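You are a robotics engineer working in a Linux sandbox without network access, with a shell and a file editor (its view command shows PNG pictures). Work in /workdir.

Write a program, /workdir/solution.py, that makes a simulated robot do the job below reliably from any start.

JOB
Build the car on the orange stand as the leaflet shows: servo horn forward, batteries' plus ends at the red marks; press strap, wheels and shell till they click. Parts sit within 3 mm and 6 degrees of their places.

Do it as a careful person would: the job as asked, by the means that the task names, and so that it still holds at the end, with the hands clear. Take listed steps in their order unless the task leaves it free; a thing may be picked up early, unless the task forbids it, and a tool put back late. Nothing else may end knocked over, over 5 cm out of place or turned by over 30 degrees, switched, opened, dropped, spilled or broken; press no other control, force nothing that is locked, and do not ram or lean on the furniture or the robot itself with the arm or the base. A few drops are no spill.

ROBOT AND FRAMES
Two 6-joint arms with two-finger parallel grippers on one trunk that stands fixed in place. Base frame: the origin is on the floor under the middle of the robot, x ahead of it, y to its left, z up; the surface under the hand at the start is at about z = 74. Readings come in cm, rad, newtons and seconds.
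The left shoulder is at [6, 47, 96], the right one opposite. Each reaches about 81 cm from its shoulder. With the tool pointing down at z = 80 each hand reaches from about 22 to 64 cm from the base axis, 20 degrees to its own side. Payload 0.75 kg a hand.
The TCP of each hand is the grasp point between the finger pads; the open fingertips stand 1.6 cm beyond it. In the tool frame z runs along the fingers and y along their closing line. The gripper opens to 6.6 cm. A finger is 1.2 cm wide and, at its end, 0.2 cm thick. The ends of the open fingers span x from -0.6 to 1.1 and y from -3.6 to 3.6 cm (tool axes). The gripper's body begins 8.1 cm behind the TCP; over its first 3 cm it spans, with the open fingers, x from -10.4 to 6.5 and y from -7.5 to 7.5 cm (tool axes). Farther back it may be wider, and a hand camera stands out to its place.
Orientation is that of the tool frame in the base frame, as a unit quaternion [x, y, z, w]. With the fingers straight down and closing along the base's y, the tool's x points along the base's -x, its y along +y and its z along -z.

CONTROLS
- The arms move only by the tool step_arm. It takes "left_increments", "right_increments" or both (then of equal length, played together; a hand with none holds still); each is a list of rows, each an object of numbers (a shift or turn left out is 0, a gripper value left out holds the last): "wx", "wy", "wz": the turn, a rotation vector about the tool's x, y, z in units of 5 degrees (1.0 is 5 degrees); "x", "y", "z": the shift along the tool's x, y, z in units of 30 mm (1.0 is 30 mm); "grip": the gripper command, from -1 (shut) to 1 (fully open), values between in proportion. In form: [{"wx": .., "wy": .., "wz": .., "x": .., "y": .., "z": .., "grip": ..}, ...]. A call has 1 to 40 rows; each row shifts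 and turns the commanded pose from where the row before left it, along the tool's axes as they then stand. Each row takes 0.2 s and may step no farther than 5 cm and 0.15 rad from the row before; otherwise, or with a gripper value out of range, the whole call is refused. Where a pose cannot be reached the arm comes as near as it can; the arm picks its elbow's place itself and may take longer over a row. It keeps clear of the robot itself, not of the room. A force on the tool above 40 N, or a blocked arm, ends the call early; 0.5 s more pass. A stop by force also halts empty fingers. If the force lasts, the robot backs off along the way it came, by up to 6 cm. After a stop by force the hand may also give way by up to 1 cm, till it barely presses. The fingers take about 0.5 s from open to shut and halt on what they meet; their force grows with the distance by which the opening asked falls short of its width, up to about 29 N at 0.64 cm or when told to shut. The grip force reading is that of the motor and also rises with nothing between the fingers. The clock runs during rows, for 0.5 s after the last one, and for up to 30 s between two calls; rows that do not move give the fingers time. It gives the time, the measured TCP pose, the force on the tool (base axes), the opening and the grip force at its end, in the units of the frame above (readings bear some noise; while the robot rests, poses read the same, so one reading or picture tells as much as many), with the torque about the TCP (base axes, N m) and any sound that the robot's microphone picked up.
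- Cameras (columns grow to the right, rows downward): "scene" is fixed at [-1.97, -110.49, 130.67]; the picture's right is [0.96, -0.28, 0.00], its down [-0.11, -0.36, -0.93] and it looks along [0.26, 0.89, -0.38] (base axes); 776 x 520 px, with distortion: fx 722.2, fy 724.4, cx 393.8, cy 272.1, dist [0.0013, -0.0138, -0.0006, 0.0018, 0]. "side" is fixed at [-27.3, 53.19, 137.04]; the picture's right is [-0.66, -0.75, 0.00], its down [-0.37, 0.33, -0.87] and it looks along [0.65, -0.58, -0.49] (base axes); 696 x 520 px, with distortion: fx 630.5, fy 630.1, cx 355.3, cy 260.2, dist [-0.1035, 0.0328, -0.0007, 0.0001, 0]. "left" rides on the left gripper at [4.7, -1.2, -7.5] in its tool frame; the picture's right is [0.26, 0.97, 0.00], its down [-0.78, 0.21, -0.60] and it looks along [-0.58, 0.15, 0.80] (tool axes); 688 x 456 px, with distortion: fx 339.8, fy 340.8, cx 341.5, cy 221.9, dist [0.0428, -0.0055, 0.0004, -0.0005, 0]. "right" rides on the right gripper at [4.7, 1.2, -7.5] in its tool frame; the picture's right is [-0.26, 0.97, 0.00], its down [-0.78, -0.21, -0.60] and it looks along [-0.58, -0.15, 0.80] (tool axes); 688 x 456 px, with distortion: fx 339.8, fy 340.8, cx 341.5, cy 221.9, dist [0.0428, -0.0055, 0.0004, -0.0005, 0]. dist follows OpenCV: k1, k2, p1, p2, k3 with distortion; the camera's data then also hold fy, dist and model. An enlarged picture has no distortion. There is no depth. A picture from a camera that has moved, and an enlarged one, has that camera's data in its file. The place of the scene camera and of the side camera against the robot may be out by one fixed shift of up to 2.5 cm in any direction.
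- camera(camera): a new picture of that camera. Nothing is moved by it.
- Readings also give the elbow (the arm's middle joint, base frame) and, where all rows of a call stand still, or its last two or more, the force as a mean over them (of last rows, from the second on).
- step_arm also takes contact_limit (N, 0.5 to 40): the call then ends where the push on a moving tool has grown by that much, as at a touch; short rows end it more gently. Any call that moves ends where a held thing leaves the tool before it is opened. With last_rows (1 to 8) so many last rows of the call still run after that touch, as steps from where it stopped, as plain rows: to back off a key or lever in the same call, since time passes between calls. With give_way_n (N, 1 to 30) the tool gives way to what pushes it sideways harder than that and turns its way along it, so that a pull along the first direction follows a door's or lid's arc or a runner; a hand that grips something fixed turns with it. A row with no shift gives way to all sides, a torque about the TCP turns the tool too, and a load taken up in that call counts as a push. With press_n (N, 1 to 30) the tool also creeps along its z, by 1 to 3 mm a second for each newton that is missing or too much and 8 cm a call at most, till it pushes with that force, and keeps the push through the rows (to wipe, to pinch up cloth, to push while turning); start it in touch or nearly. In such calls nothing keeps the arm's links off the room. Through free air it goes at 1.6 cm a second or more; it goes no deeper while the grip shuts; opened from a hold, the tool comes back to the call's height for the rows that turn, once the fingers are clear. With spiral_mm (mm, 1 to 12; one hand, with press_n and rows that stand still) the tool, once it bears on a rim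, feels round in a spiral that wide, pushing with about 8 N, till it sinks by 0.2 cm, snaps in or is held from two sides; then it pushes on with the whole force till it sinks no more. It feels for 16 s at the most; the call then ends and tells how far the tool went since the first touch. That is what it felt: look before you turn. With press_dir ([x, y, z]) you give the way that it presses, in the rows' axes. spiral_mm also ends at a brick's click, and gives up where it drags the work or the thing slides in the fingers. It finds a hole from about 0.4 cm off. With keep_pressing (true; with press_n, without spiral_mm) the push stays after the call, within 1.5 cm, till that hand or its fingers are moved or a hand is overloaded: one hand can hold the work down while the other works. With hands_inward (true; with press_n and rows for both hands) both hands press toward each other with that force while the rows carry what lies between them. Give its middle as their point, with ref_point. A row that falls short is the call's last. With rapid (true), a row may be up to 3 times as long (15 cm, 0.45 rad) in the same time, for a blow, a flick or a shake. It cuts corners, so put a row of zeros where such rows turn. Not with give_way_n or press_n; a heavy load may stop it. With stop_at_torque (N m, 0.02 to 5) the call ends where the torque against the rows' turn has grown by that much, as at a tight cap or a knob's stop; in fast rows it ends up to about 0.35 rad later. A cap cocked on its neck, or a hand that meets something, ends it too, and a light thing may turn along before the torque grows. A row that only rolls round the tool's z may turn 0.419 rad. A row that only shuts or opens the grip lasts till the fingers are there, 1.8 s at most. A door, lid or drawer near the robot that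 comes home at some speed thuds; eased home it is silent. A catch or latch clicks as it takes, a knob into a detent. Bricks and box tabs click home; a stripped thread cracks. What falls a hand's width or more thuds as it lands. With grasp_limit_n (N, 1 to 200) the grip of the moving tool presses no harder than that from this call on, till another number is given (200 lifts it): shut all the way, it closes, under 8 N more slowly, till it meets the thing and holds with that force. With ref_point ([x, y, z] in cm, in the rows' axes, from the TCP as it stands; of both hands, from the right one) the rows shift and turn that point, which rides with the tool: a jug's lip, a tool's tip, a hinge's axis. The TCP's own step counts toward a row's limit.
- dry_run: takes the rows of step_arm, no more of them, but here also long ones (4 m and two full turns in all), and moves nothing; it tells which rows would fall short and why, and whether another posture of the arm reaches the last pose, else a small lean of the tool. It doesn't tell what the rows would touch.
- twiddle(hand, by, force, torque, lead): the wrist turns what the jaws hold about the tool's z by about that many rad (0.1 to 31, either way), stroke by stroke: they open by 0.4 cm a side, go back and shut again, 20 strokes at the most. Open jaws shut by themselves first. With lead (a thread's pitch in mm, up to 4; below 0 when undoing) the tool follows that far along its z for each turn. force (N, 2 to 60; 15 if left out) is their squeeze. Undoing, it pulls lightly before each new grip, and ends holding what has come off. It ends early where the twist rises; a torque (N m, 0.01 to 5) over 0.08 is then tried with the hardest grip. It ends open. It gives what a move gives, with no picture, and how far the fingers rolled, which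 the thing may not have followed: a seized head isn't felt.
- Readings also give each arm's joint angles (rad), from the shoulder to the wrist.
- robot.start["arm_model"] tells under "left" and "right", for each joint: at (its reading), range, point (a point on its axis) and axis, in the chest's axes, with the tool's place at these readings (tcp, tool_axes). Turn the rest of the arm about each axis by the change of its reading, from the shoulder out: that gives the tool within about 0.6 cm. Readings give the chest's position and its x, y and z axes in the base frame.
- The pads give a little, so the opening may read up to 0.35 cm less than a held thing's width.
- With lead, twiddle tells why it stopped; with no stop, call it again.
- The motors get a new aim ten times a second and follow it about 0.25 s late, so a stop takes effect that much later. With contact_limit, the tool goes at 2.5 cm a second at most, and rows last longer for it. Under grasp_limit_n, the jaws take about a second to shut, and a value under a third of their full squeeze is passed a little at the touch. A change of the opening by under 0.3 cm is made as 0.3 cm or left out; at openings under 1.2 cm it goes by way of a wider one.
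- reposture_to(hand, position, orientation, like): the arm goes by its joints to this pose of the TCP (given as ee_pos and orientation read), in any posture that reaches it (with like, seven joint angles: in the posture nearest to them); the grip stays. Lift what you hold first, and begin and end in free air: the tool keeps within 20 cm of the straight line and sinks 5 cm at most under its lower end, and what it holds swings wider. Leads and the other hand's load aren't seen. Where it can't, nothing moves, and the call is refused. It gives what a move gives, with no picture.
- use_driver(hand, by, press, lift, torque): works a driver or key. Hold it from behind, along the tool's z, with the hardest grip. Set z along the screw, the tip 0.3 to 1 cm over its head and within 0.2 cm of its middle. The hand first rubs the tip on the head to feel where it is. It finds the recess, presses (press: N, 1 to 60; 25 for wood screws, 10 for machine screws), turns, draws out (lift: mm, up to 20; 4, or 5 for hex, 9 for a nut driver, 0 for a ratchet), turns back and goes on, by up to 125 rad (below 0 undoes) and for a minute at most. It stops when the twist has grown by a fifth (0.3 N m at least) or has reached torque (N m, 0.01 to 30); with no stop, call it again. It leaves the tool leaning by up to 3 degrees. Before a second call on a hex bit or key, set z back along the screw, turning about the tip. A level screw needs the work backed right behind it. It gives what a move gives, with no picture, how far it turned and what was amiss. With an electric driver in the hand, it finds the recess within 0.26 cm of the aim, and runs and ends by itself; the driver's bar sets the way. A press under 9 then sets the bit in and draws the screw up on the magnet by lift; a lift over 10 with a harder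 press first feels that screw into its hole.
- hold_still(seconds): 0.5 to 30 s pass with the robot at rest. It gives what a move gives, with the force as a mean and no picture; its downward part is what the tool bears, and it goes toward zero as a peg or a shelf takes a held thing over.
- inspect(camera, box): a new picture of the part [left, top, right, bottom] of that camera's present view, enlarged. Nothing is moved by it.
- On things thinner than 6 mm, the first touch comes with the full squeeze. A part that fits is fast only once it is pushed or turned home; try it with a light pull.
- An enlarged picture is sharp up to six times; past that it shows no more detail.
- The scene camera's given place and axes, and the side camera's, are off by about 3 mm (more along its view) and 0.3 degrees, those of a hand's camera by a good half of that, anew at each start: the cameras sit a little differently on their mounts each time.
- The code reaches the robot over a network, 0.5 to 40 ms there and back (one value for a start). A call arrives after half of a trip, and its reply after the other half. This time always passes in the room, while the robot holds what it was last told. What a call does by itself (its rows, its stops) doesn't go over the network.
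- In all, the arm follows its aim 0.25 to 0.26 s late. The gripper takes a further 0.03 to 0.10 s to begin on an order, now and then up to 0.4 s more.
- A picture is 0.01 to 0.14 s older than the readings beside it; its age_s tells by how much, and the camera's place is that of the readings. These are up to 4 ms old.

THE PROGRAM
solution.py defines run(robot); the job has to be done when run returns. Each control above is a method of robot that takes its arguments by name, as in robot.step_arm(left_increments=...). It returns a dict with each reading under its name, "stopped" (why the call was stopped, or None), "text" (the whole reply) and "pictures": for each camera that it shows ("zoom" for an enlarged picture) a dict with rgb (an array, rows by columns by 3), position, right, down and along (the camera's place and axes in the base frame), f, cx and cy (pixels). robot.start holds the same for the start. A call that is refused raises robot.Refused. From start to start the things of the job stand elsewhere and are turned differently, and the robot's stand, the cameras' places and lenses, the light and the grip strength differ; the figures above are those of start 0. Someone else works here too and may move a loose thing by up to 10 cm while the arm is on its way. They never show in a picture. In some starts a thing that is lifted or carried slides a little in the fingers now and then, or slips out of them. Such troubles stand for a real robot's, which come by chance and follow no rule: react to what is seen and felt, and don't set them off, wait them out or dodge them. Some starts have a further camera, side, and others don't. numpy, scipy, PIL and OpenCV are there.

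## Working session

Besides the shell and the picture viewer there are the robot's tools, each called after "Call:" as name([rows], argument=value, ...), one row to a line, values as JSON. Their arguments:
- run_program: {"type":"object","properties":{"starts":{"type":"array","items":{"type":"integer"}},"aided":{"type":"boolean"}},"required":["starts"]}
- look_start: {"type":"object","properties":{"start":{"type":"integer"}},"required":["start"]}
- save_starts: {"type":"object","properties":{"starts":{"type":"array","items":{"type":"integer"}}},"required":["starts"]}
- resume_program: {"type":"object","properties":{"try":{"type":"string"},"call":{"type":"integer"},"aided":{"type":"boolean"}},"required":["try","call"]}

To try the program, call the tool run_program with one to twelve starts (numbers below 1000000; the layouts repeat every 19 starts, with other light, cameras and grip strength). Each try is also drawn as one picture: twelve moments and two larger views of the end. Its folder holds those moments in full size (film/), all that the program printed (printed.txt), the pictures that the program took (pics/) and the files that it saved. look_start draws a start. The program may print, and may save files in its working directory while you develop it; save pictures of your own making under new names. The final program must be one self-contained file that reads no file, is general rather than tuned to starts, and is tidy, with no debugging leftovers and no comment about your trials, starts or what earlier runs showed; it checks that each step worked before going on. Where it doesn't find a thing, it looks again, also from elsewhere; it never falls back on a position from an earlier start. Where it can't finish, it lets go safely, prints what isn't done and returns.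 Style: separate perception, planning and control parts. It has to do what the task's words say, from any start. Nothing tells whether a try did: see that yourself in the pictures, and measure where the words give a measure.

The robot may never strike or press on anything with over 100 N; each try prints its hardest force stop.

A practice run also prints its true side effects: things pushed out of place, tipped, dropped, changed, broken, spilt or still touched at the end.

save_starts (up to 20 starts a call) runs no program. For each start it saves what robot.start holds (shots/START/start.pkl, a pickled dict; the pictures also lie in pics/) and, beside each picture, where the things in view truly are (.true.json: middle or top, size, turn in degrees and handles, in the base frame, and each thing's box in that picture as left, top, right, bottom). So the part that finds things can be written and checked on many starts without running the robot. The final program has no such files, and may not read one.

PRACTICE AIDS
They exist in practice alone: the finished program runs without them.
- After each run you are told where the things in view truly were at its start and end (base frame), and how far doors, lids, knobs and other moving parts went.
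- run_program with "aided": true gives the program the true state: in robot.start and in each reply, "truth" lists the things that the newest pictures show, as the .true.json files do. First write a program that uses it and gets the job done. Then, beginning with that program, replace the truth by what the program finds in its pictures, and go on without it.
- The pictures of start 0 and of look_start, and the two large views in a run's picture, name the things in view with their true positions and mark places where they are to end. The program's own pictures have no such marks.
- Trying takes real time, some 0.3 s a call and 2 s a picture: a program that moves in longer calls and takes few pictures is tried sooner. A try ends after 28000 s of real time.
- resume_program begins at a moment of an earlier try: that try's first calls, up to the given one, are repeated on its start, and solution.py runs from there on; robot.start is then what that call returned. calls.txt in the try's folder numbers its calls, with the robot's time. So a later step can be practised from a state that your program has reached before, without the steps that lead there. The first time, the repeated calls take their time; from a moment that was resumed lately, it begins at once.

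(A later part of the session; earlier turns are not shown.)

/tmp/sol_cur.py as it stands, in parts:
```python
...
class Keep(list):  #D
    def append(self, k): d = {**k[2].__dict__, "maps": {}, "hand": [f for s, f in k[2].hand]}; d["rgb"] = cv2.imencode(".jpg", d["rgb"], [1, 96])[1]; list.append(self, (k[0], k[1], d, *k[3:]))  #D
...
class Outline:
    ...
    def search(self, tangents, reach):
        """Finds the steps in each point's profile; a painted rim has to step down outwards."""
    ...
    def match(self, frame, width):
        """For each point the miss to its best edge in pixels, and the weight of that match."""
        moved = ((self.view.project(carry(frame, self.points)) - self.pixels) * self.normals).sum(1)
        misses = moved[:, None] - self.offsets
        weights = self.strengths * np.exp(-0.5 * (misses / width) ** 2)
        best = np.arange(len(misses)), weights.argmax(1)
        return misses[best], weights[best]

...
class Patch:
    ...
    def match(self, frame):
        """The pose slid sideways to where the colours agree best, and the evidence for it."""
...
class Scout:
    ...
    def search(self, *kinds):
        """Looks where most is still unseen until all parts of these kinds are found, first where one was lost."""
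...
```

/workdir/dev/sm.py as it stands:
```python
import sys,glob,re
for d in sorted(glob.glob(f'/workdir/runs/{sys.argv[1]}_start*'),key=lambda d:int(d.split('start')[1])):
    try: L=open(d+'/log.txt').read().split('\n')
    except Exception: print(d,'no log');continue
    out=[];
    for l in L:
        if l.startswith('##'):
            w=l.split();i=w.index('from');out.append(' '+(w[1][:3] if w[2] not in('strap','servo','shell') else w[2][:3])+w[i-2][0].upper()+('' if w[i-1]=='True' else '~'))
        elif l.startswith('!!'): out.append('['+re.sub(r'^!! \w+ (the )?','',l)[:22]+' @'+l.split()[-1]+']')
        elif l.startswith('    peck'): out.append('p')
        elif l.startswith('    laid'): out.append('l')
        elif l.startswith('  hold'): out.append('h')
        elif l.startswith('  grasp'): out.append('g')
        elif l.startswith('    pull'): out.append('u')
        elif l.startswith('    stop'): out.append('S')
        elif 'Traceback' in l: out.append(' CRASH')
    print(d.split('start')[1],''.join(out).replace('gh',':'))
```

```bash
cd /workdir; cat src/35_plan.py src/50_arm.py | cut -c1-200 | head -330
```

```text
# ======================================================================================
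# Planning: room for the hand, grips and routes
# ======================================================================================

SNUG, LET_GO = 0.3, 0.18
STEEPEST = 78 * DEG
RELAY_COST = 2.5
PLANNING_TIME = 12


def ring(xs, ys, z, across, along):
    """Points round a rectangle."""
    grid = np.stack(np.meshgrid(np.linspace(*xs, across), np.linspace(*ys, along), [z], indexing="ij"), -1)[:, :, 0]
    return np.vstack([grid[0], grid[-1], grid[1:-1, 0], grid[1:-1, -1]])


FINGER_POINTS = np.vstack(
    [ring((-0.495 - 0.36 * up, 0.495 + 0.195 * up), (0.1 * up, 0.15 + 0.45 * up), -up, 5 + int(0.7 * up), 2 + int(0.5 * up))
     for up in (0, 0.2, 0.45, *np.arange(0.75, 5.2, 0.4))]
    + [ring((-2.9, 2.7), (0.4, 2.5), -up, 5, 3) for up in (5.7, 7, 8.5)])
BODY_POINTS = np.vstack(
    [ring((-3.5, 3.5), (-7.5, 7.5), -up, 4, 8) for up in (9.7, 13, 17)]
    + [ring((2.8, 7.2), (-3.4, 3.4), -up, 3, 4) for up in (7.8, 10, 12.5)]
    + [ring((-10.8, -4), (-3, 3), -up, 4, 4) for up in (10.5, 14, 18)]
    + [ring((-4.5, 4.5), (-4.5, 4.5), -up, 4, 4) for up in (21, 25)])


def hand_points(opening):
    finger = FINGER_POINTS + opening / 2 * Y
    return np.vstack([finger, finger * (1, -1, 1), BODY_POINTS])


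HAND_MARGINS = 0.02 + 0.01 * np.minimum(-hand_points(0)[:, 2], 10) ** 2


def hand_room(tool, opening, obstacles):
    return room(carry(tool, hand_points(opening)), HAND_MARGINS, obstacles)


def table_room(tools, opening):
    """For many tool poses at once, the hand's room over the table."""
    return (tools[:, 2, :3] @ hand_points(opening).T - HAND_MARGINS).min(1) + tools[:, 2, 3] - TABLE_Z


def lean_cost(tool):
    lean = math.acos(np.clip(-tool[2, 2], -1, 1))
    return (lean / (15 * DEG)) ** 2 if lean < STEEPEST else np.inf


def strain(arm, tool):
    """How awkward a pose is for the arm; infinite beyond its safe reach."""
    joints = arm.calibration.joints(tool) if lean_cost(tool) < np.inf else None
    if joints is None:
        return np.inf
    low, high = arm.linkage.limits.T
    bend = joints[2] - arm.linkage.crook
    if (joints < low + 0.08).any() or (joints > high - 0.08).any() or bend < 0.3 or joints[4] < 0.25:
        return np.inf
    return lean_cost(tool) + 30 * max(0.0, 0.93 - bend) ** 2 + 0.1 * abs(joints[5])


class Placing:
    """The ways for an arm to hold a part at any of some poses. `entry` is the way that the tool leaves them, or None if it
    backs out along itself, and `barred` are tool poses that have failed there."""

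    def __init__(self, arm, kind, frames, obstacles, spare, entry=Z, lead=2.0, margin=0.0, barred=()):
        self.arm, self.kind, self.obstacles, self.spare, self.margin, self.barred = arm, kind, obstacles, spare, margin, barred
        self.frames = np.vstack([frame @ kind.twins for frame in frames])
        self.entry, self.lead = entry, lead
        self.known = {}

    def away(self, tool, distance):
        """The tool's pose when it has left by this distance or, backing out, risen by it."""
        return shifted(tool, distance * (tool[:3, 2] / tool[2, 2] if self.entry is None else self.entry))

    def best(self, grip):
        """The cost and the part's pose, of all its twins, that suit this grip best."""
        if grip not in self.known:
            self.known[grip] = np.inf, None
            tools = self.frames @ grip.frame
            usable = np.nonzero(tools[:, 2, 2] < -math.cos(STEEPEST))[0]
            usable = usable[table_room(tools[usable], grip.width + self.spare) > self.margin]
            for k in usable[np.argsort(tools[usable, 2, 2])]:
                if lean_cost(tools[k]) < self.known[grip][0]:
                    cost = max(strain(self.arm, tools[k]), strain(self.arm, self.away(tools[k], self.lead)))
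                    if cost < self.known[grip][0] and self.fits(tools[k], grip.width):
                        self.known[grip] = cost, self.frames[k]
        return self.known[grip]

    def ease(self, origin=None):
        """The least cost of any grip, with that of its lean where the part is to come from."""
        leans = [0 if origin is None else min(0.5 * lean_cost(origin @ grip.frame), 100) for grip in self.kind.grips]
        return min(grip.cost + lean + self.best(grip)[0] for grip, lean in zip(self.kind.grips, leans))

    def fits(self, tool, width):
        if any(np.linalg.norm(difference(tool, other) * (1, 1, 1, 3, 3, 3)) < 0.6 for other in self.barred):
            return False
        return all(hand_room(frame, opening, self.obstacles) > self.margin for frame, opening in
                   ((tool, width), (tool, width + self.spare), *((self.away(tool, share * self.lead), width) for share in (0.5, 1))))


def best_grip(kind, first, second):
    """The grip that serves both placings at the least cost, with that cost; the grip is None if none does."""
    best = np.inf, None
    known, fresh = sorted(((second, 1.0), (first, 0.5)), key=lambda pair: -len(pair[0].known))
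    for grip in sorted(kind.grips, key=lambda g: g.cost):
        cost = grip.cost
        for placing, weight in (known, fresh):
            if cost < best[0]:
                cost += weight * placing.best(grip)[0]
        if cost < best[0]:
            best = cost, grip
    return best


def between(start, end, step=0.07):
    count = max(1, math.ceil(np.abs(end - start).max() / step))
    return [start + (end - start) * (k + 1) / count for k in range(count)]


def straight(arm, start, end, spacing=1.0):
    """Postures along the straight line between two tool poses; None where it leaves the arm's reach."""
    step = difference(end, start)
    count = max(1, math.ceil(np.linalg.norm(step[:3]) / spacing))
    path = [arm.calibration.joints(nudged(start, step * (k + 1) / count)) for k in range(count)]
    return None if any(joints is None for joints in path) else path


def raised(arm, tool, height, retreat):
    """The posture for a tool pose lifted to a height and drawn towards the shoulder, farther if its reach needs it."""
    inward = unit((arm.linkage.root[:3, 3] - tool[:3, 3]) * (1, 1, 0))
    for extra in np.arange(0, 12, 0.5):
        joints = arm.calibration.joints(shifted(tool, max(0, height - tool[2, 3]) * Z + (retreat + extra) * inward))
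        if joints is not None and joints[2] - arm.linkage.crook > 0.25:
            return joints
    return None


def low_ways(arm, start, goal):
    """Corners of ways that stay near the table, and turn the hand there, before they climb to the goal."""
    first, sunk = arm.calibration.joints(start), raised(arm, shifted(goal, (start - goal)[2, 3] * Z), 0, 0)
    if sunk is None or first is None or goal[2, 3] < start[2, 3] + 3:
        return
    for share, lift, extra in sorted(itertools.product((0.8, 0.7, 0.6, 0.45, 0.3), (0, 2.2), (0, 1.5)),
                                     key=lambda way: way[0] * way[1] + (1 - way[0]) * (6 + way[2])):
        foot = arm.calibration.tool(np.r_[(first + share * (sunk - first))[:5], sunk[5]])
        low, high = start[2, 3] + lift, goal[2, 3] + extra
        yield [raised(arm, tool, height, 0) for tool, height in ((start, low), (foot, low), (foot, high), (goal, high))]


def high_ways(arm, start, goal):
    for height, retreat in ((0, 0), (80, 0), (83, 0), (85, 0), (87, 0), (85, 4), (90, 0), (90, 6), (94, 10), (100, 14)):
        yield [raised(arm, tool, height, retreat) for tool in (start, goal)]


def route(arm, start, goal, points, obstacles, laden):
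    """Postures from one tool pose to another that keep the points clear. It climbs no more than it has to."""
    margins = np.clip(0.7 - 0.08 * points[:, 2], 0.7, 1.5)
    best = -np.inf, None
    for corners in itertools.chain(low_ways(arm, start, goal) if laden else (), high_ways(arm, start, goal)):
        stops = [arm.calibration.joints(start), *corners, arm.calibration.joints(goal)]
        if any(joints is None for joints in stops):
            continue
        path = [joints for a, b in zip(stops, stops[1:]) if np.abs(a - b).max() > 1e-3 for joints in between(a, b)]
        tools = [arm.calibration.tool(joints) for joints in path]
        care = [np.clip(min(np.abs(difference(tool, end)).max() for end in (start, goal)) / 3 - 0.1, -0.1, 1) for tool in tools]
        clear = room(np.array([carry(tool, points) for tool in tools]), np.outer(care, margins), obstacles) if path else 1
        if clear > 0:
            if laden: note("  route", len(corners), len(path), np.array([t[2, 3] for t in tools[::max(1, len(tools) // 8)]]).round(1))  #D
            return path
        best = max(best, (clear, path), key=lambda pair: pair[0])
    return best[1] if best[0] > -0.4 else None


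def raised_pose(arm, tool, rise):
    joints = raised(arm, tool, tool[2, 3] + rise, 0)
    return shifted(tool, rise * Z) if joints is None else arm.calibration.tool(joints)


def hover_pose(arm, tool, obstacles):
    """The nearest pose behind a tool pose at which the hand has room to open fully."""
    hovers = [tool @ pose(-distance * Z) for distance in (3.5, 5, 6.5, 8)]
    return next((hover for hover in hovers if hand_room(hover, FULL_OPENING, obstacles) > 0 and strain(arm, hover) < np.inf), hovers[0])


def widest_opening(tool, grip, obstacles, least=SNUG, margin=0.0):
    """An opening at which the fingers are well clear both of the part and of what is round it."""
    spares = (spare for spare in (1.8, 1.3, 0.9, 0.6) if hand_room(tool, grip.width + spare + 0.2, obstacles) > margin)
    return min(FULL_OPENING, grip.width + next(spares, least))


def pointing_down(position, yaw=0.0, lean=0.0):
    return pose(position, about_z(yaw) @ about_y(math.pi - lean))


def blocked(eye, spot, obstacles):
    """Whether something stands between the eye and the spot's near surroundings."""
    end = spot + 3 * unit(eye - spot)
    return any(shape.hides(carry(inverse(frame), eye), carry(inverse(frame), [end]))[0] for shape, frame in obstacles)


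def vantage(arm, spot, obstacles, unlike=None):
    """A tool pose from which the camera sees the spot ahead of the fingers, and from another side than the view `unlike`;
    None if the arm has none."""
    mount = arm.calibration.mount
    sight = mount[:3, :3] @ unit((0, -0.3, 1))
    options = []
    for distance, lean, yaw in itertools.product((28, 32, 24), (0, 12, 24, 36, 48), (0, -25, -50, 25)):
        tool = pointing_down(spot, arm.sign * yaw * DEG, lean * DEG) @ pose(-mount[:3, 3] - distance * sight)
        if unlike is None or tool[:3, :3] @ sight @ unit(spot - unlike.frame[:3, 3]) < math.cos(22 * DEG):
            options.append((strain(arm, tool) + abs(yaw) / 25 + abs(distance - 28) / 4, tool))
    usable = [(cost + 6 * blocked((tool @ mount)[:3, 3], spot + Z, obstacles), tool) for cost, tool in options
              if cost < np.inf and tool[2, 3] > TABLE_Z + 12 and room(carry(tool, hand_points(FULL_OPENING)), 3.0, obstacles) > 0]
    return min(usable, key=lambda option: option[0])[1] if usable else None


def side_glance(arm, obstacles):
    """A tool pose from which the camera sees from another side what is now under the fingers; None if the arm has none."""
    for roll, back in itertools.product((75, -75, 50, -50, 25, -25), (3, 1)):
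        tool = arm.tool @ pose(rotation=about_z(roll * DEG)) @ pose((back, 0, -0.5))
        if strain(arm, tool) < np.inf and room(carry(tool, hand_points(FULL_OPENING)), 1.0, obstacles) > 0:
            return tool
    return None


class Move:
    """One arm takes a part from `source` to `target` with one grip, and from there it falls into `landing` (all poses of
    the part); `step` is None for the mat."""

    def __init__(self, part, first, second, step=None, surcharge=0.0):
        cost, self.grip = best_grip(part.kind, first, second)
        self.arm, self.part, self.step, self.cost = first.arm, part, step, cost + surcharge
        self.first, self.second, self.mishaps = first, second, 0
        if self.grip is not None:
            self.source, self.target = first.best(self.grip)[1], second.best(self.grip)[1]
            self.landing = second.frames[0]


def lying(arm, part, scene, *frames):
    """The placing of a loose part. The hand backs out from under the chassis, and from under a part that it lets topple."""
    spot = frames[0][:3, 3]
    spare, entry = (SNUG, Z) if scene.on_chassis(spot) else (0.8, None if scene.by_stand(spot) or len(frames) > 1 else Z)
    return Placing(arm, part.kind, frames, scene.obstacles(part), spare, entry, 2.0 + (len(frames) > 1), barred=part.barred)


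def stopovers(scene, part, rest, arms):
    """Poses at which the part can lie on the bare mat, the handiest for these arms first."""
    free, options = (scene.bare & scene.vacant(part)).astype(np.uint8), []
    reach = math.ceil(np.linalg.norm(part.kind.shape.corners, axis=1).max() / scene.CELL)
    stretch = sum(np.maximum(np.linalg.norm((scene.cells - arm.linkage.root[:3, 3])[..., :2], axis=-1) - 46, 0) ** 2 for arm in arms)
    stretch += 0.02 * np.linalg.norm(scene.cells - part.middle, axis=-1) ** 2
    for yaw in np.arange(0, 360, 30) * DEG:
        corners = carry(flat_pose(0, 0, 0, yaw) @ rest, part.kind.shape.corners)[:, 1::-1] / scene.CELL + reach
        footprint = cv2.fillConvexPoly(np.zeros((2 * reach + 1,) * 2, np.uint8), cv2.convexHull(np.round(corners).astype(np.int32)), 1)
        clearance = scene.CELL * cv2.distanceTransform(cv2.erode(free, footprint, borderValue=0), cv2.DIST_L2, 3)
        costs = np.where(clearance > 0.9, stretch + 150 * np.maximum(2 - clearance, 0), np.inf)
        cells = np.argwhere((costs < np.inf))
        cells = cells[np.argsort(costs[tuple(cells.T)])]
        options += [(costs[tuple(cell)], scene.cells[tuple(cell)], yaw) for cell in cells[np.unique(cells // 4, axis=0, return_index=True)[1]]]
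    return [flat_pose(*spot, yaw) @ rest for _, spot, yaw in sorted(options, key=lambda option: option[0])[:400]]


def plan_relay(scene, part, source, goal, twice=True):
    """The best move to the mat from where the goal can be reached, if need be by one more such move.
    Failing that, it is one that leaves the part in the open and as upright as can be."""
    kind, moves, tipped = part.kind, [], part.kind.tilt(part.frame) > 0.3
    for rest in kind.rests:
        headway = (50 if kind.tilt(rest) < kind.tilt(part.frame) - 0.3 else 100 if twice else np.inf) + kind.tilt(rest)
        stops, least, patience, deadline = [], np.inf, np.inf, time.process_time() + PLANNING_TIME
        for frame in stopovers(scene, part, rest, (source.arm, goal.arm)):
            onward = RELAY_COST + min(best_grip(kind, lying(goal.arm, part, scene, frame), goal)[0], headway)
            if onward < least:
                stops.append((onward, lying(source.arm, part, scene, frame, *kind.askew(frame) * tipped)))
                moves.append(Move(part, source, stops[-1][1], surcharge=onward))
                least = min(least, moves[-1].cost)
            patience = min(patience, 72 if least < np.inf else np.inf) - 1
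            if not patience or time.process_time() > deadline:
                break
        if twice and stops and least > 4 * RELAY_COST and rest is kind.rests[0]:
            onward, stop = min(stops[:24], key=lambda pair: pair[0] + pair[1].ease(part.frame if tipped else None))
            first = plan_relay(scene, part, source, stop, False)
            if first is not None:
                first.cost += onward
                moves.append(first)
        if any(move.cost < np.inf for move in moves) or not tipped:
            break
    return min((move for move in moves if move.cost < np.inf), key=lambda move: move.cost, default=None)


def plan_put_down(scene, move):
    """Where the part can be laid with the hold that it has now, if need be with a little fall; None if nowhere."""
    arm, part = move.arm, move.part
    grip = Grip(inverse(part.held), move.grip.width, 0)
    places = [[] if scene.on_chassis(move.source[:3, 3]) else [move.source]]
    for frames in itertools.chain(places, (stopovers(scene, part, rest, [arm])[:72] for rest in part.kind.rests)):
        for lift in (0, 0.25, 0.5):
            options = [Placing(arm, part.kind, [shifted(frame, lift * Z)], scene.obstacles(part), SNUG).best(grip) for frame in frames]
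            if any(cost < np.inf for cost, _ in options):
                return min(options, key=lambda option: option[0])[1]
    return None


def plan_among(scene, step, parts, arms, active):
    """The best move for one of these parts: to the seat if one grip serves well, otherwise to a better place on the mat."""
    kind = step.kind
    seat, entry = scene.stand @ step.release, scene.stand[:3, :3] @ step.entry
    obstacles = scene.obstacles(*parts) if len(parts) == 1 else scene.obstacles()
    seats = {arm: Placing(arm, kind, [seat], obstacles, LET_GO, entry, kind.lead, kind.berth) for arm in arms}
    sources = [(part, lying(arm, part, scene, part.frame)) for arm in arms for part in parts]
    moves = [Move(part, source, seats[source.arm], step, 0.5 * (source.arm is not active)) for part, source in sources]
    if min(move.cost for move in moves) > RELAY_COST + 2:
        for part, source in sorted(sources, key=lambda pair: pair[1].ease())[:2]:
            if source.ease() < np.inf and (len(moves) == len(sources) or min(move.cost for move in moves) > 50):
                moves += filter(None, [plan_relay(scene, part, source, min(seats.values(), key=Placing.ease))])
    return min((move for move in moves if move.cost < np.inf), key=lambda move: move.cost, default=None)


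def plan_move(scene, step, arms, active):
    """The next move for a step, or None. A part that has fallen by the stand is taken before the others."""
    loose = scene.loose(step.kind)
    fallen = [part for part in loose if scene.by_stand(part.middle)]
    choices = [[part] for part in fallen] + [[part for part in loose if part not in fallen]]
    return next(filter(None, (plan_among(scene, step, parts, arms, active) for parts in choices if parts)), None)


# ======================================================================================
# Control: one arm
# ======================================================================================

STILL = {"x": 0.0}
```

```bash
cd /workdir; cat src/50_arm.py
```

```text
# ======================================================================================
# Control: one arm
# ======================================================================================

STILL = {"x": 0.0}


def grip_row(width):
    return {"grip": float(np.clip(2 * width / FULL_OPENING - 1, -1, 1))}


class Setback(Exception):
    """Something did not go as planned; the step can be tried again."""


class Interrupted(Setback):
    """A move ended early."""


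class Friction:
    """Each joint rests within a band round its aim; the band's middle and width are learnt as it moves."""
    PRIOR = DEG * np.array([[0, 0, 0.13, 0], [0, 1.7, 0.5, 0.85], [0, 0.35, 0.15, 0.22],
                            [0, 0, 0.12, 0], [0, 0, 0.12, 0], [0, 0, 0.12, 0]])
    SPREADS = DEG * np.array([[0.02, 0.01, 0.1, 0.01], [0.3, 0.6, 0.2, 0.4], [0.15, 0.25, 0.1, 0.15],
                              [0.05, 0.1, 0.1, 0.05], [0.05, 0.1, 0.1, 0.05], [0.02, 0.01, 0.1, 0.01]])

    def __init__(self, linkage):
        self.linkage = linkage
        self.values = self.PRIOR.copy()
        self.covariances = np.array([np.diag(s ** 2) for s in self.SPREADS])

    def terms(self, joints, drive):
        loads = self.linkage.loads(joints)
        return np.c_[np.ones(6), loads, -drive, -drive * np.abs(loads)]

    def aim(self, joints, drive):
        """The aim that leaves the joints here when they move with this sign (0 holds them)."""
        return joints - (self.terms(joints, drive) * self.values).sum(1)

    def learn(self, joints, aim, moved):
        drive = np.sign(moved)
        surprise = self.aim(joints, drive) - aim
        for joint, terms in enumerate(self.terms(joints, drive)):
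            if abs(moved[joint]) > 0.3 * DEG and abs(surprise[joint]) < 1.5 * DEG:
                spread = self.covariances[joint] @ terms
                gain = spread / (terms @ spread + (0.2 * DEG) ** 2)
                self.values[joint] += gain * surprise[joint]
                self.covariances[joint] += np.diag(0.001 * self.SPREADS[joint] ** 2) - np.outer(gain, spread)


class Arm:
    LEAST_SLIP = DEG * np.array([0, 0.35, 0.35, 0.6, 0.7, 0.5])
    STIFFNESS = np.array([180, 270, 250, 55, 70, 30])

    def __init__(self, robot, side):
        start = robot.start
        self.robot, self.side = robot, side
        self.sign = 1 if side == "left" else -1
        chest = pose(start["chest position"], Rotation.from_matrix(np.transpose(start["chest axes"])).as_matrix())
        self.linkage = Linkage(start["arm_model"][side], chest)
        self.friction = Friction(self.linkage)
        self.heard = ""
        self.read(start)
        self.aim = self.reading
        seat = inverse(self.reading) @ View(start["pictures"][side]).stated
        self.calibration = Calibration(self.linkage, seat, inverse(FINGERTIPS) @ seat)

    def read(self, reply):
        self.reply = reply
        self.reading = pose(reply[self.side + "_ee_pos"], Rotation.from_quat(reply[self.side + "_orientation"]).as_matrix())
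        self.joints = self.linkage.joints(self.reading)
        self.opening = reply[self.side + "_grip_width"]

    @property
    def tool(self):
        return self.calibration.tool(self.joints)

    @property
    def clicked(self):
        return "snap" in self.heard or "click" in self.heard

    def rows_to(self, aim, pace=3.0):
        """Rows that take the commanded pose to this aim, at `pace` cm a row at most. They are rounded as the robot
        rounds them, so that the commanded pose stays known."""
        start, rows = self.aim, []
        step = difference(self.linkage.tool(aim), start)
        count = max(1, math.ceil(max(np.linalg.norm(step[:3]) / pace, np.linalg.norm(step[3:]) / min(0.14, 0.1 * pace))))
        for k in range(count):
            local = inverse(self.aim) @ nudged(start, step * (k + 1) / count)
            shift, twist = local[:3, 3].round(2), turn_vector(local[:3, :3]).round(4)
            rows.append(dict(zip(("x", "y", "z", "wx", "wy", "wz"), np.r_[shift / 3, twist / (5 * DEG)].tolist())))
            self.aim = self.aim @ pose(shift, turn(twist))
        return rows

    def play(self, rows):
        for first in range(0, len(rows), 40):
            self.read(self.robot.step_arm(**{self.side + "_increments": rows[first:first + 40]}))
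            self.heard += str(self.reply.get("heard", ""))
            TRACE.append((self.side, rows[first:first + 40], {}, {k: v for k, v in self.reply.items() if k not in ("pictures", "truth")}, self.aim, self.tool))  #D
            if self.reply["stopped"]:
                self.aim = self.reading
                raise Interrupted(self.reply["stopped"])

    def follow(self, path, pace=2.5, opening=None):
        """Moves through a list of postures, leading each joint by its friction, and rests at the last."""
        rows, last = [], self.joints
        for joints in path:
            moved, last = joints - last, joints
            aim = self.friction.aim(joints, np.clip(moved / (0.1 * DEG), -1, 1))
            rows += self.rows_to(aim, pace)
        if rows:
            if opening is not None:
                rows[0].update(grip_row(opening))
            self.play(rows + [STILL] * 3 + self.rows_to(self.friction.aim(last, np.zeros(6))))
            self.friction.learn(self.joints, aim, moved)

    def hold(self):
        self.play(self.rows_to(self.friction.aim(self.joints, np.zeros(6))))

    def sync(self):
        """Sets the aim outright, which is needed wherever the robot may have changed it."""
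        self.aim = self.linkage.tool(self.friction.aim(self.joints, np.zeros(6)))
        try:
            self.read(self.robot.reposture_to(hand=self.side, position=self.aim[:3, 3].tolist(),
                                              orientation=Rotation.from_matrix(self.aim[:3, :3]).as_quat().tolist()))
        except self.robot.Refused:
            self.aim = self.reading

    def stroke(self, goal, pace=0.22):
        """A short straight move. Joints slip in jerks, so those with little to do stay stuck and the rest make up for them."""
        joints = self.calibration.joints(goal)
        if joints is None:
            raise Setback("the hand cannot reach")
        weights = np.r_[[1 / 0.02] * 3, [1 / (0.6 * DEG)] * 3]
        motion = self.calibration.motion(joints) * weights[:, None]
        stuck = np.abs(joints - self.joints) < self.LEAST_SLIP
        left_out = motion[:, stuck] @ (joints - self.joints)[stuck]
        joints[stuck] = self.joints[stuck]
        joints[~stuck] += np.linalg.lstsq(motion[:, ~stuck], left_out, rcond=None)[0]
        drive = np.clip((joints - self.joints) / (0.03 * DEG), -1, 1)
        self.play(self.rows_to(self.friction.aim(self.joints, drive)) + self.rows_to(self.friction.aim(joints, drive), pace) + [STILL] * 2)
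        return difference(goal, self.tool)[:3]

    def push(self, force):
        """Bears on what the tool touches with this force, by aiming each joint beyond it."""
        levers = self.calibration.motion(self.joints)[:3].T
        drive = np.clip(1.3 * levers @ unit(force) / np.maximum(np.linalg.norm(levers, axis=1), 3), -1, 1) ** 3
        aim = self.friction.aim(self.joints, drive) + levers @ force / 100 / self.STIFFNESS
        self.play(self.rows_to(aim, 1.0) + [STILL] * 3)

    def slide(self, goal, opening=None):
        path = straight(self, self.tool, goal)
        if path is None:
            raise Setback("the hand cannot reach")
        self.follow(path, 1.0, opening)

    def set_opening(self, width):
        self.play([grip_row(width)])

    def holds(self, grip):
        return -0.45 < self.opening - grip.width < 0.3

    def look(self, *spots):
        """The hand camera's picture, then an enlarged one of each set of world points."""
        joints = self.joints
        views = [View(self.robot.camera(camera=self.side)["pictures"][self.side], self.calibration.camera(joints))]
        seen = camera_from_grid(views[0], views[0].frame)
        if seen is not None:
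            expected = self.calibration.expected(joints, seen)
            seen[:2, 3] = expected + wrap(seen[:2, 3] - expected, GRID)
            self.calibration.learn(joints, seen)
            views[0].frame = seen
        views[0].mat = mat_colour(views[0])
        views[0].hand = [(Shape(finger_solids(self.opening), -0.08), views[0].frame @ inverse(self.calibration.mount))]
        return views + [self.zoom(views[0], points) for points in spots]

    def zoom(self, wide, points):
        view = View(self.robot.inspect(camera=self.side, box=wide.box_round(points))["pictures"]["zoom"], wide.frame)
        view.mat, view.hand = wide.mat, wide.hand
        return view


class Approach:
    """Strokes towards a tool pose from the side `back`. Each allows for how far the free ones before it missed."""

    def __init__(self, arm, goal, back):
        self.arm, self.goal, self.back = arm, goal, back
        self.misses = []

    @property
    def error(self):
        return difference(self.arm.tool, self.goal)[:3]

    @property
    def gap(self):
        return self.error @ self.back

    def stroke(self, start, end, aside=0.0):
        """Strokes between two distances from the goal, and returns how far it missed its aim."""
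        offset = aside + sum(self.misses) / (len(self.misses) + 0.5)
        self.arm.stroke(shifted(self.goal, start * self.back + offset), 1.0)
        return self.arm.stroke(shifted(self.goal, end * self.back + offset))

    def rehearse(self, end):
        miss = self.stroke(end + 1.1, end)
        if np.abs(miss).max() < 0.5:
            self.misses.append(miss)

    def settle(self, tolerance, tries=8):
        """Goes all the way, again and again until it rests within the tolerance (in the tool's axes). False if it never does."""
        blocked = 0
        for _ in range(tries):
            self.rehearse(0.0)
            blocked = blocked + 1 if self.gap > 0.4 else 0
            if blocked > 1:
                break
            if self.within(tolerance):
                self.arm.hold()
                if self.within(tolerance):
                    return True
        self.arm.hold()
        return False

    def within(self, tolerance):
        note("    settle", self.error @ self.goal[:3, :3])  #D
        return (np.abs(self.error @ self.goal[:3, :3]) < tolerance).all()
```

```bash
cd /workdir; cat > dev/pk.py <<'E'
import glob,re,numpy as np,collections,sys
import matplotlib; matplotlib.use('Agg')
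E
cat > dev/pk.py <<'E'
import glob,re,numpy as np,collections,sys
D=collections.defaultdict(list)
for f in sorted(glob.glob('/workdir/runs/0[3-9]*_start*/log.txt')):
    if int(f.split('/')[3][:3])<int(sys.argv[1]): continue
    step=None
    for l in open(f):
        if l.startswith('##'):
            m=re.match(r'## (.*) (left|right) (True|False) from',l); step=(m[1],m[2]); n=0
        if l.startswith('    push'):
            v=np.array(re.search(r'\[([^\]]*)\]',l)[1].split(),float)
            D[step].append((n,*v)); n+=1
for k,v in sorted(D.items()):
    v=np.array(v)
    if 'wheel' in k[0]: gap=np.abs(v[:,2]); a,b=v[:,1],v[:,3]; ok=gap<0.3
    else: gap=v[:,3]; a,b=v[:,1],v[:,2]; ok=gap<{'motor strap':0.4,'steering servo':0.2,'body shell':0.6}[k[0]]
    first=v[:,0]==0
    print(k,len(v),'first ok %d/%d'%((ok&first).sum(),first.sum()),'ok mean',np.round([a[ok].mean(),b[ok].mean()],2),'sd',np.round([a[ok].std(),b[ok].std()],2),'bad mean',np.round([a[~ok].mean(),b[~ok].mean()],2) if (~ok).any() else '', 'max pecks',v[:,0].max()+1)
    if len(sys.argv)>2 and sys.argv[2] in k[0]:
        print('   bad',' '.join('(%.2f,%.2f)'%p for p in zip(a[~ok],b[~ok])))
        print('   ok',' '.join('(%.2f,%.2f)'%p for p in zip(a[ok],b[ok])))
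E
python dev/pk.py 36 servo
```

```text
('body shell', 'left') 3 first ok 3/3 ok mean [-0.02 -0.02] sd [0.   0.01] bad mean  max pecks 1.0
('body shell', 'right') 24 first ok 21/22 ok mean [-0.02 -0.02] sd [0.05 0.05] bad mean [0.17 0.15] max pecks 3.0
('front left wheel', 'right') 30 first ok 24/26 ok mean [0.02 0.01] sd [0.03 0.02] bad mean [ 0.01 -0.05] max pecks 4.0
('front right wheel', 'left') 12 first ok 8/9 ok mean [ 0.01 -0.01] sd [0.02 0.04] bad mean [ 0.03 -0.05] max pecks 4.0
('front right wheel', 'right') 16 first ok 16/16 ok mean [-0.02  0.02] sd [0.03 0.03] bad mean  max pecks 1.0
('motor strap', 'left') 3 first ok 3/3 ok mean [0.   0.02] sd [0.04 0.03] bad mean  max pecks 1.0
('motor strap', 'right') 24 first ok 20/20 ok mean [-0.01 -0.03] sd [0.04 0.04] bad mean  max pecks 5.0
('rear left wheel', 'right') 33 first ok 22/25 ok mean [-0.01  0.03] sd [0.03 0.04] bad mean [0.04 0.05] max pecks 5.0
('rear right wheel', 'left') 20 first ok 4/8 ok mean [-0.    0.01] sd [0.03 0.05] bad mean [ 0.02 -0.01] max pecks 4.0
('rear right wheel', 'right') 19 first ok 16/17 ok mean [-0.01  0.01] sd [0.03 0.04] bad mean [-0.12 -0.07] max pecks 3.0
('steering servo', 'left') 7 first ok 4/5 ok mean [-0.02 -0.02] sd [0.03 0.05] bad mean [-0.02  0.03] max pecks 2.0
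   bad (-0.02,0.03)
   ok (-0.00,-0.06) (-0.04,-0.06) (0.01,-0.06) (-0.01,-0.05) (0.02,0.07) (-0.08,0.01)
('steering servo', 'right') 36 first ok 10/18 ok mean [ 0.01 -0.05] sd [0.04 0.06] bad mean [0.05 0.02] max pecks 5.0
   bad (-0.04,-0.10) (0.11,0.18) (0.10,0.04) (0.04,0.05) (0.06,0.05) (0.09,0.01) (0.06,0.04) (0.07,0.05) (-0.03,-0.06) (-0.08,-0.07) (-0.04,-0.07) (0.01,0.11) (0.00,0.08) (0.06,-0.03) (0.06,-0.02) (0.04,0.05) (0.12,0.14) (0.18,-0.02)
   ok (0.01,-0.08) (-0.04,-0.08) (-0.00,0.06) (0.04,-0.10) (0.03,-0.06) (0.04,-0.01) (0.05,-0.05) (0.08,-0.10) (-0.05,-0.04) (0.07,-0.03) (0.02,-0.10) (-0.00,0.01) (0.01,-0.04) (0.01,0.04) (0.03,-0.02) (-0.03,-0.18) (0.04,-0.08) (-0.08,-0.02)
```

Call:
run_program(starts=[171,172,173,174], aided=true)

```text
start 171: the program ran to its end; ended at 1317 s after 712 calls; force stops 1, the hardest at 40 N; side effects: none; picture: runs/048_start171/film.png
truly, at the start (base frame, cm): club motor middle [41.6, 11.0, 74.8], turned 62.0 degrees; steering servo middle [35.3, 7.3, 74.9], turned -17.0 degrees; race battery middle [43.5, -19.6, 74.9], turned 90.0 degrees; race battery middle [43.5, -23.8, 74.9], turned 90.0 degrees; race battery middle [43.5, -28.0, 74.9], turned 90.0 degrees; race battery middle [43.5, -32.2, 74.9], turned 90.0 degrees; motor strap middle [40.7, 2.4, 74.6], turned -160.0 degrees; race wheel middle [29.5, -19.7, 75.6], turned 0.0 degrees; race wheel middle [29.5, -24.3, 75.6], turned 0.0 degrees; race wheel middle [29.5, 14.3, 75.6], turned -180.0 degrees; race wheel middle [29.5, 9.7, 75.6], turned -180.0 degrees; blue body shell middle [41.3, 27.9, 75.9], turned -132.0 degrees; model car leaflet middle [56.2, -8.6, 88.3], turned -88.0 degrees
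truly, at the end (base frame, cm): club motor middle [42.2, -4.9, 80.0], turned 179.0 degrees; steering servo middle [34.1, -5.0, 80.2], turned 90.0 degrees; race battery middle [37.8, -7.0, 79.8], turned -90.0 degrees; race battery middle [37.7, -2.9, 79.8], turned 90.0 degrees; race battery middle [37.7, -4.3, 79.8], turned -90.0 degrees; race battery middle [37.7, -5.7, 79.8], turned 90.0 degrees; motor strap middle [41.8, -5.0, 80.4], turned -91.0 degrees; race wheel middle [34.1, -8.0, 80.0], turned 0.0 degrees; race wheel middle [43.5, -8.0, 80.0], turned 0.0 degrees; race wheel middle [43.5, -2.0, 80.0], turned -180.0 degrees; race wheel middle [34.1, -2.0, 80.0], turned -180.0 degrees; blue body shell middle [38.7, -5.0, 81.1], turned 90.0 degrees; white paint pot middle [53.8, -52.8, 76.2], turned -87.0 degrees; green paint pot middle [53.0, -58.0, 76.2], turned -85.0 degrees; red paint pot middle [58.5, -50.5, 76.2], turned -110.0 degrees; junior prize cup middle [46.5, -72.5, 78.9], turned -81.0 degrees
The car is built.
time 669 sim 1316.9 moves 16 setbacks 1 MB 274

start 172: the program ran to its end; ended at 1503 s after 806 calls; force stops 0; side effects: none; picture: runs/048_start172/film.png
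truly, at the start (base frame, cm): club motor middle [48.4, 16.8, 74.8], turned -90.0 degrees; steering servo middle [49.4, -0.9, 74.9], turned -79.0 degrees; race battery middle [58.5, -29.6, 74.9], turned 90.0 degrees; race battery middle [58.5, -33.8, 74.9], turned 90.0 degrees; race battery middle [58.5, -38.0, 74.9], turned 90.0 degrees; race battery middle [58.5, -42.2, 74.9], turned 90.0 degrees; motor strap middle [62.2, 11.7, 74.6], turned 51.0 degrees; race wheel middle [44.5, -29.7, 75.6], turned 0.0 degrees; race wheel middle [44.5, -34.3, 75.6], turned 0.0 degrees; race wheel middle [44.5, 4.3, 75.6], turned -180.0 degrees; race wheel middle [44.5, -0.3, 75.6], turned -180.0 degrees; blue body shell middle [53.3, 27.0, 75.9], turned -73.0 degrees; model car leaflet middle [70.7, -19.7, 88.3], turned -88.0 degrees
truly, at the end (base frame, cm): club motor middle [57.1, -15.0, 80.0], turned 180.0 degrees; steering servo middle [49.1, -14.9, 80.2], turned 90.0 degrees; race battery middle [52.7, -12.9, 79.8], turned 90.0 degrees; race battery middle [52.7, -15.7, 79.8], turned 90.0 degrees; race battery middle [52.8, -17.1, 79.8], turned -90.0 degrees; race battery middle [52.8, -14.3, 79.8], turned -90.0 degrees; motor strap middle [56.8, -15.0, 80.4], turned 90.0 degrees; race wheel middle [49.1, -18.0, 80.0], turned 0.0 degrees; race wheel middle [58.5, -18.0, 80.0], turned 0.0 degrees; race wheel middle [58.5, -12.0, 80.0], turned -180.0 degrees; race wheel middle [49.1, -12.0, 80.0], turned -180.0 degrees; blue body shell middle [53.7, -15.0, 81.1], turned 90.0 degrees
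The car is built.
time 796 sim 1503.5 moves 19 setbacks 2 MB 262

start 173: the program ran to its end; ended at 1365 s after 747 calls; force stops 0; side effects: none; picture: runs/048_start173/film.png
truly, at the start (base frame, cm): club motor middle [56.9, 25.9, 74.8], turned 68.0 degrees; steering servo middle [52.2, 13.5, 74.9], turned -173.0 degrees; race battery middle [53.5, -19.6, 74.9], turned 90.0 degrees; race battery middle [53.5, -23.8, 74.9], turned 90.0 degrees; race battery middle [53.5, -28.0, 74.9], turned 90.0 degrees; race battery middle [53.5, -32.2, 74.9], turned 90.0 degrees; motor strap middle [53.5, 21.0, 74.6], turned 165.0 degrees; race wheel middle [39.5, -19.7, 75.6], turned 0.0 degrees; race wheel middle [39.5, -24.3, 75.6], turned 0.0 degrees; race wheel middle [39.5, 14.3, 75.6], turned 180.0 degrees; race wheel middle [39.5, 9.7, 75.6], turned 180.0 degrees; blue body shell middle [49.6, 3.3, 75.9], turned 88.0 degrees; model car leaflet middle [66.4, -5.0, 88.3], turned -90.0 degrees
truly, at the end (base frame, cm): club motor middle [52.1, -5.0, 80.0], turned 180.0 degrees; steering servo middle [44.1, -5.0, 80.2], turned 90.0 degrees; race battery middle [47.7, -2.9, 79.8], turned 89.0 degrees; race battery middle [47.7, -5.7, 79.8], turned 90.0 degrees; race battery middle [47.8, -4.3, 79.8], turned -90.0 degrees; race battery middle [47.7, -7.0, 79.8], turned -90.0 degrees; race wheel middle [44.1, -8.0, 80.0], turned 0.0 degrees; race wheel middle [53.5, -8.0, 80.0], turned 0.0 degrees; race wheel middle [44.1, -2.0, 80.0], turned 180.0 degrees; race wheel middle [53.5, -2.0, 80.0], turned 180.0 degrees; blue body shell middle [48.7, -5.0, 81.1], turned 91.0 degrees; white paint pot middle [63.8, -52.8, 76.2], turned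 -87.0 degrees; green paint pot middle [63.0, -58.0, 76.2], turned -85.0 degrees; junior prize cup middle [56.5, -72.5, 78.9], turned -81.0 degrees; red paint pot middle [68.5, -50.5, 76.2], turned -110.0 degrees
The car is built.
time 697 sim 1364.9 moves 17 setbacks 0 MB 265

start 174: the program ran to its end; ended at 1065 s after 600 calls; force stops 0; side effects: none; picture: runs/048_start174/film.png
truly, at the start (base frame, cm): club motor middle [42.9, 0.6, 74.8], turned -5.0 degrees; steering servo middle [33.8, 1.3, 74.9], turned -98.0 degrees; race battery middle [43.5, -24.6, 74.9], turned 90.0 degrees; race battery middle [43.5, -28.8, 74.9], turned 90.0 degrees; race battery middle [43.5, -33.0, 74.9], turned 90.0 degrees; race battery middle [43.5, -37.2, 74.9], turned 90.0 degrees; motor strap middle [28.1, 18.6, 74.6], turned 37.0 degrees; race wheel middle [29.5, -24.7, 75.6], turned 0.0 degrees; race wheel middle [29.5, -29.3, 75.6], turned 0.0 degrees; race wheel middle [29.5, 9.3, 75.6], turned 180.0 degrees; race wheel middle [29.5, 4.7, 75.6], turned 180.0 degrees; blue body shell middle [47.8, 21.5, 75.9], turned -73.0 degrees; model car leaflet middle [55.8, -8.1, 88.3], turned -87.0 degrees
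truly, at the end (base frame, cm): club motor middle [42.1, -10.0, 80.0], turned -180.0 degrees; steering servo middle [34.0, -10.0, 80.2], turned 90.0 degrees; race battery middle [37.7, -10.7, 79.8], turned 90.0 degrees; race battery middle [37.7, -8.0, 79.8], turned 90.0 degrees; race battery middle [37.8, -9.3, 79.8], turned -90.0 degrees; race battery middle [37.8, -12.1, 79.8], turned -90.0 degrees; motor strap middle [41.8, -10.0, 80.4], turned -90.0 degrees; race wheel middle [34.1, -13.0, 80.0], turned 0.0 degrees; race wheel middle [43.5, -13.0, 80.0], turned 0.0 degrees; race wheel middle [43.5, -7.0, 80.0], turned -180.0 degrees; race wheel middle [34.1, -7.0, 80.0], turned 180.0 degrees; blue body shell middle [38.7, -10.0, 81.1], turned 90.0 degrees; white paint pot middle [53.8, -57.8, 76.2], turned -87.0 degrees; green paint pot middle [53.0, -63.0, 76.2], turned -85.0 degrees; red paint pot middle [58.5, -55.5, 76.2], turned -110.0 degrees; blue paint pot middle [59.2, -60.0, 76.2], turned -115.0 degrees
The car is built.
time 555 sim 1065.3 moves 14 setbacks 0 MB 283
```

```bash
cd /workdir; python dev/sm.py 048 | cut -c1-400
```

```text
171  motL~: motR:l strL~: strR:p serR:p batR:l batR:llhllhllhll[battery does not go in @262]h batR:ll batR:l batR:hll froR:p reaR:p froL:p reaL:pS sheL~: sheR:p
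172  motL~: motR:l motR:ll strL~: strR:pupupupuhp serR~: serR:p batR:l batR:l batR:llhl batR:l froR:p reaR:p froR:[wheel does not go in c @495]h froR:p reaR:[wheel does not go in c @541]h reaR:p sheL~: sheR:p
173  motL~: motR:l motR:l strL~: strR:p serL~: serR:p batR:llhllhllhll batR:llhll batR:lhl batR:l froR:p reaR:p froL:p reaL:p sheL~: sheR:p
174  motR:l strL~: strR:p serR:pp batR:l batR:llhll batR:l batR:l froR:p reaR:p froR:p reaR:p sheL~: sheR:p
```

```bash
cd /workdir; cut -c1-190 runs/048_start172/log.txt | awk '/^## motor right/{p=1} /^## steering/{p=0} p' | head -130
```

```text
## motor right True from [39.5   1.   74.77] to [ 56.45 -15.    80.2 ] cost 3.29 call 43
   see motor [39.48  1.05 74.77] yaw 89 up 1.00  0.77 0.70 1.00
    settle [ 0.07  0.11 -0.19]
    settle [-0.08 -0.1  -0.06]
    settle [-0.1  -0.13 -0.09]
    settle [-0.12 -0.13  0.06]
    settle [-0.1  -0.06 -0.01]
    settle [-0.04 -0.03 -0.05]
  grasp 1.88 2.00 from 3.80 [-0.1  -0.1   0.06]
  route 4 76 [78.5 78.4 78.4 78.3 78.3 78.3 78.4 78.4 80.5]
  hold [ 0.04  0.   -0.05] [ 0.45 -0.72  0.74] 0.76 0.77 1.00
  stand [-0.05  0.03  0.03] -0.09 0.81 [0.54 0.35 0.29 0.34 0.32]
  room 0.13 1.67
    settle [-0.07  0.03 -0.1 ]
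    settle [-0.07  0.03 -0.08]
    heel 3 [0.12 0.05 0.07]
    heel 5 [0.17 0.07 0.08]
    laid 0.15 0.06 0.07
  stand [-0.01 -0.    0.01] 0.00 0.82 [0.56 0.35 0.32 0.37 0.34]
  stand [-0.01  0.02 -0.06] 0.12 0.83 [0.6  0.35 0.39 0.34 0.4 ]
  seated motor [ 0.04 -0.02  0.12] 0.35 0.78 0.66 1.00 [(-15.0, 80.2, 7)]
## motor right True from [ 56.26 -15.01  80.12] to [ 56.42 -14.98  80.19] cost 2.70 call 76
   see motor [ 56.25 -15.02  80.14] yaw 0 up 0.99  0.78 0.68 1.00
    settle [ 0.25 -0.02 -0.11]
    settle [0.09 0.03 0.04]
    settle [ 0.11 -0.    0.02]
  grasp 1.88 2.00 from 3.80 [ 0.09 -0.01  0.02]
  route 2 1 [82.6]
  hold [ 0.09 -0.01 -0.1 ] [ 0.41 -0.71  0.31] 0.77 0.79 1.00
  stand [-0.03  0.    0.02] -0.16 0.81 [0.54 0.35 0.3  0.35 0.33]
  room 0.15 1.74
    settle [ 0.19  0.   -0.12]
    settle [ 0.06  0.02 -0.05]
    settle [-0.    0.01 -0.1 ]
    heel 3 [0.18 0.03 0.07]
    heel 5 [0.29 0.1  0.12]
    laid 0.29 0.04 0.27
    settle [ 0.02  0.03 -0.04]
    settle [-0.    0.03 -0.07]
    heel 3 [0.18 0.04 0.04]
    heel 5 [0.28 0.07 0.05]
    laid 0.27 0.07 0.06
  stand [ 0.01 -0.01  0.02] -0.02 0.82 [0.56 0.34 0.31 0.37 0.35]
  stand [-0.02 -0.01 -0.06] -0.04 0.84 [0.59 0.37 0.35 0.35 0.41]
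  seated motor [-0.04 -0.03 -0.02] 0.09 0.82 0.77 1.00 [(-15.0, 80.0, 0)]
## motor strap left False from [61.69 11.67 74.63] to [39.5   0.   74.64] cost 10.89 call 109
   see strap [61.68 11.64 74.63] yaw -38 up 1.00  1.00 0.77 1.00
    settle [ 0.02  0.23 -0.04]
    settle [-0.02  0.06  0.03]
    settle [ 0.12  0.05 -0.21]
    settle [ 0.24  0.   -0.06]
    settle [ 0.04  0.02 -0.04]
    settle [ 0.18  0.01 -0.2 ]
    settle [ 0.03 -0.14  0.01]
    settle [ 0.05 -0.03  0.02]
    settle [ 0.06 -0.02 -0.02]
  grasp 2.38 2.43 from 4.23 [ 0.08 -0.04  0.04]
  route 2 72 [80.  79.7 79.4 79.2 79.2 79.3 79.5 79.8]
  hold [0.07 0.   0.02] [-0.41  0.51 -0.54] 0.97 0.85 0.95
    settle [0.15 0.17 0.01]
    settle [0.09 0.2  0.04]
## motor strap right True from [39.5   0.   74.64] to [ 56.29 -15.    80.38] cost 2.83 call 142
   see strap [39.56 -0.2  74.64] yaw 0 up 1.00  1.00 0.90 1.00
    settle [0.07 0.24 0.08]
    settle [-0.06  0.11 -0.04]
    settle [-0.06  0.15 -0.06]
    settle [-0.13  0.05  0.08]
    settle [-0.11  0.07  0.06]
  grasp 2.38 2.43 from 4.23 [-0.07  0.09  0.09]
  route 4 13 [78.8 78.8 78.8 78.8 78.8 78.8 78.8 78.8 80.8 82.9 82.9 82.9 82.9]
  hold [-0.08 -0.    0.08] [ 1.17 -6.6  -0.13] 0.83 0.98 0.95
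  stand [-0.01  0.03  0.01] 0.05 0.81 [0.55 0.35 0.32 0.35 0.35]
  room 0.19 2.36
    peck [ 0.01 -0.04  0.17] [array([ 0.05,  0.02, -0.18]), array([-0.17, -0.07, -0.39])]
    push [-0.03 -0.11  0.1 ] [-7.0, -6.0, 6.5] 
    press 8 [-0.04 -0.12  0.08] [5.5, 3.6, 9.6] 
    press 11 [-0.03 -0.13  0.05] [0.6, -0.3, 12.4] 
    press 14 [-0.03 -0.13  0.05] [6.3, 5.0, 16.7] 
    press 17 [-0.03 -0.14  0.05] [-0.4, -1.1, 15.9] 
    press 20 [-0.04 -0.15  0.04] [20.0, 14.5, 22.2] 
    press 24 [-0.04 -0.15  0.02] [23.5, 17.7, 25.1] 
    pull [-0.14 -0.12  0.56]
    peck [ 0.03 -0.07  0.18] [array([-0.17, -0.07, -0.39]), array([ 0.  ,  0.07, -0.14])]
    push [ 0.02 -0.08  0.05] [11.1, 9.3, 10.0] 
    press 8 [ 0.01 -0.1   0.01] [14.0, 10.7, 10.8] 
    press 11 [ 0.   -0.11  0.  ] [15.8, 12.7, 15.3] 
    press 14 [-0.01 -0.12 -0.  ] [19.1, 13.2, 16.3] 
    press 17 [-0.01 -0.12 -0.  ] [15.1, 11.0, 18.3] 
    press 20 [-0.01 -0.13 -0.01] [17.8, 12.8, 22.1] 
    press 24 [-0.01 -0.14 -0.02] [21.7, 14.7, 27.2] 
    pull [ 0.01 -0.1   0.53]
    peck [ 0.08 -0.03  0.13] [array([ 0.  ,  0.07, -0.14]), array([-0.06, -0.02, -0.07])]
    push [ 0.03 -0.07  0.02] [6.5, 5.3, 9.8] 
    press 8 [ 0.02 -0.08 -0.01] [5.7, 4.8, 12.2] 
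    press 11 [ 0.02 -0.09 -0.01] [13.2, 10.8, 16.3] 
    press 14 [ 0.01 -0.1  -0.01] [14.8, 11.7, 17.7] 
    press 17 [ 0.   -0.11 -0.02] [19.6, 14.8, 18.8] 
    press 20 [-0.01 -0.11  0.  ] [19.7, 15.4, 21.5] 
    press 24 [-0.01 -0.12  0.  ] [15.3, 11.2, 23.6] 
    pull [-0.11 -0.12  0.55]
    peck [ 0.03 -0.04  0.15] [array([-0.06, -0.02, -0.07]), array([-0.11, -0.01, -0.07])]
    push [-0.01 -0.07  0.05] [8.9, 6.5, 8.8] 
    press 8 [-0.01 -0.09  0.04] [-5.3, -5.1, 8.6] 
    press 11 [-0.01 -0.1   0.02] [11.5, 9.5, 15.2] 
    press 14 [-0.01 -0.1   0.02] [6.8, 4.2, 16.1] 
    press 17 [-0.01 -0.11  0.01] [17.6, 14.0, 19.3] 
    press 20 [-0.   -0.15  0.02] [17.9, 14.8, 21.3] 
    press 24 [-0.01 -0.16  0.01] [16.9, 13.8, 25.8] 
    pull [-0.16 -0.1   0.7 ]
  hold [ 0.11  0.   -0.06] [-0.28  6.55  0.03] 0.88 0.93 0.96
  stand [-0.    0.02  0.01] 0.01 0.82 [0.56 0.32 0.36 0.33 0.38]
  room 0.16 1.68
    peck [ 0.07 -0.04  0.17] [array([-0.04, -0.09, -0.02]), array([ 0.04, -0.01, -0.04])]
    push [ 0.08 -0.05  0.14] [12.4, 8.3, 11.5] 
    press 8 [ 0.07 -0.05  0.14] [5.2, 3.3, 12.7] 
    press 11 [ 0.02 -0.05  0.04] [7.9, 6.0, 15.0] snap
```

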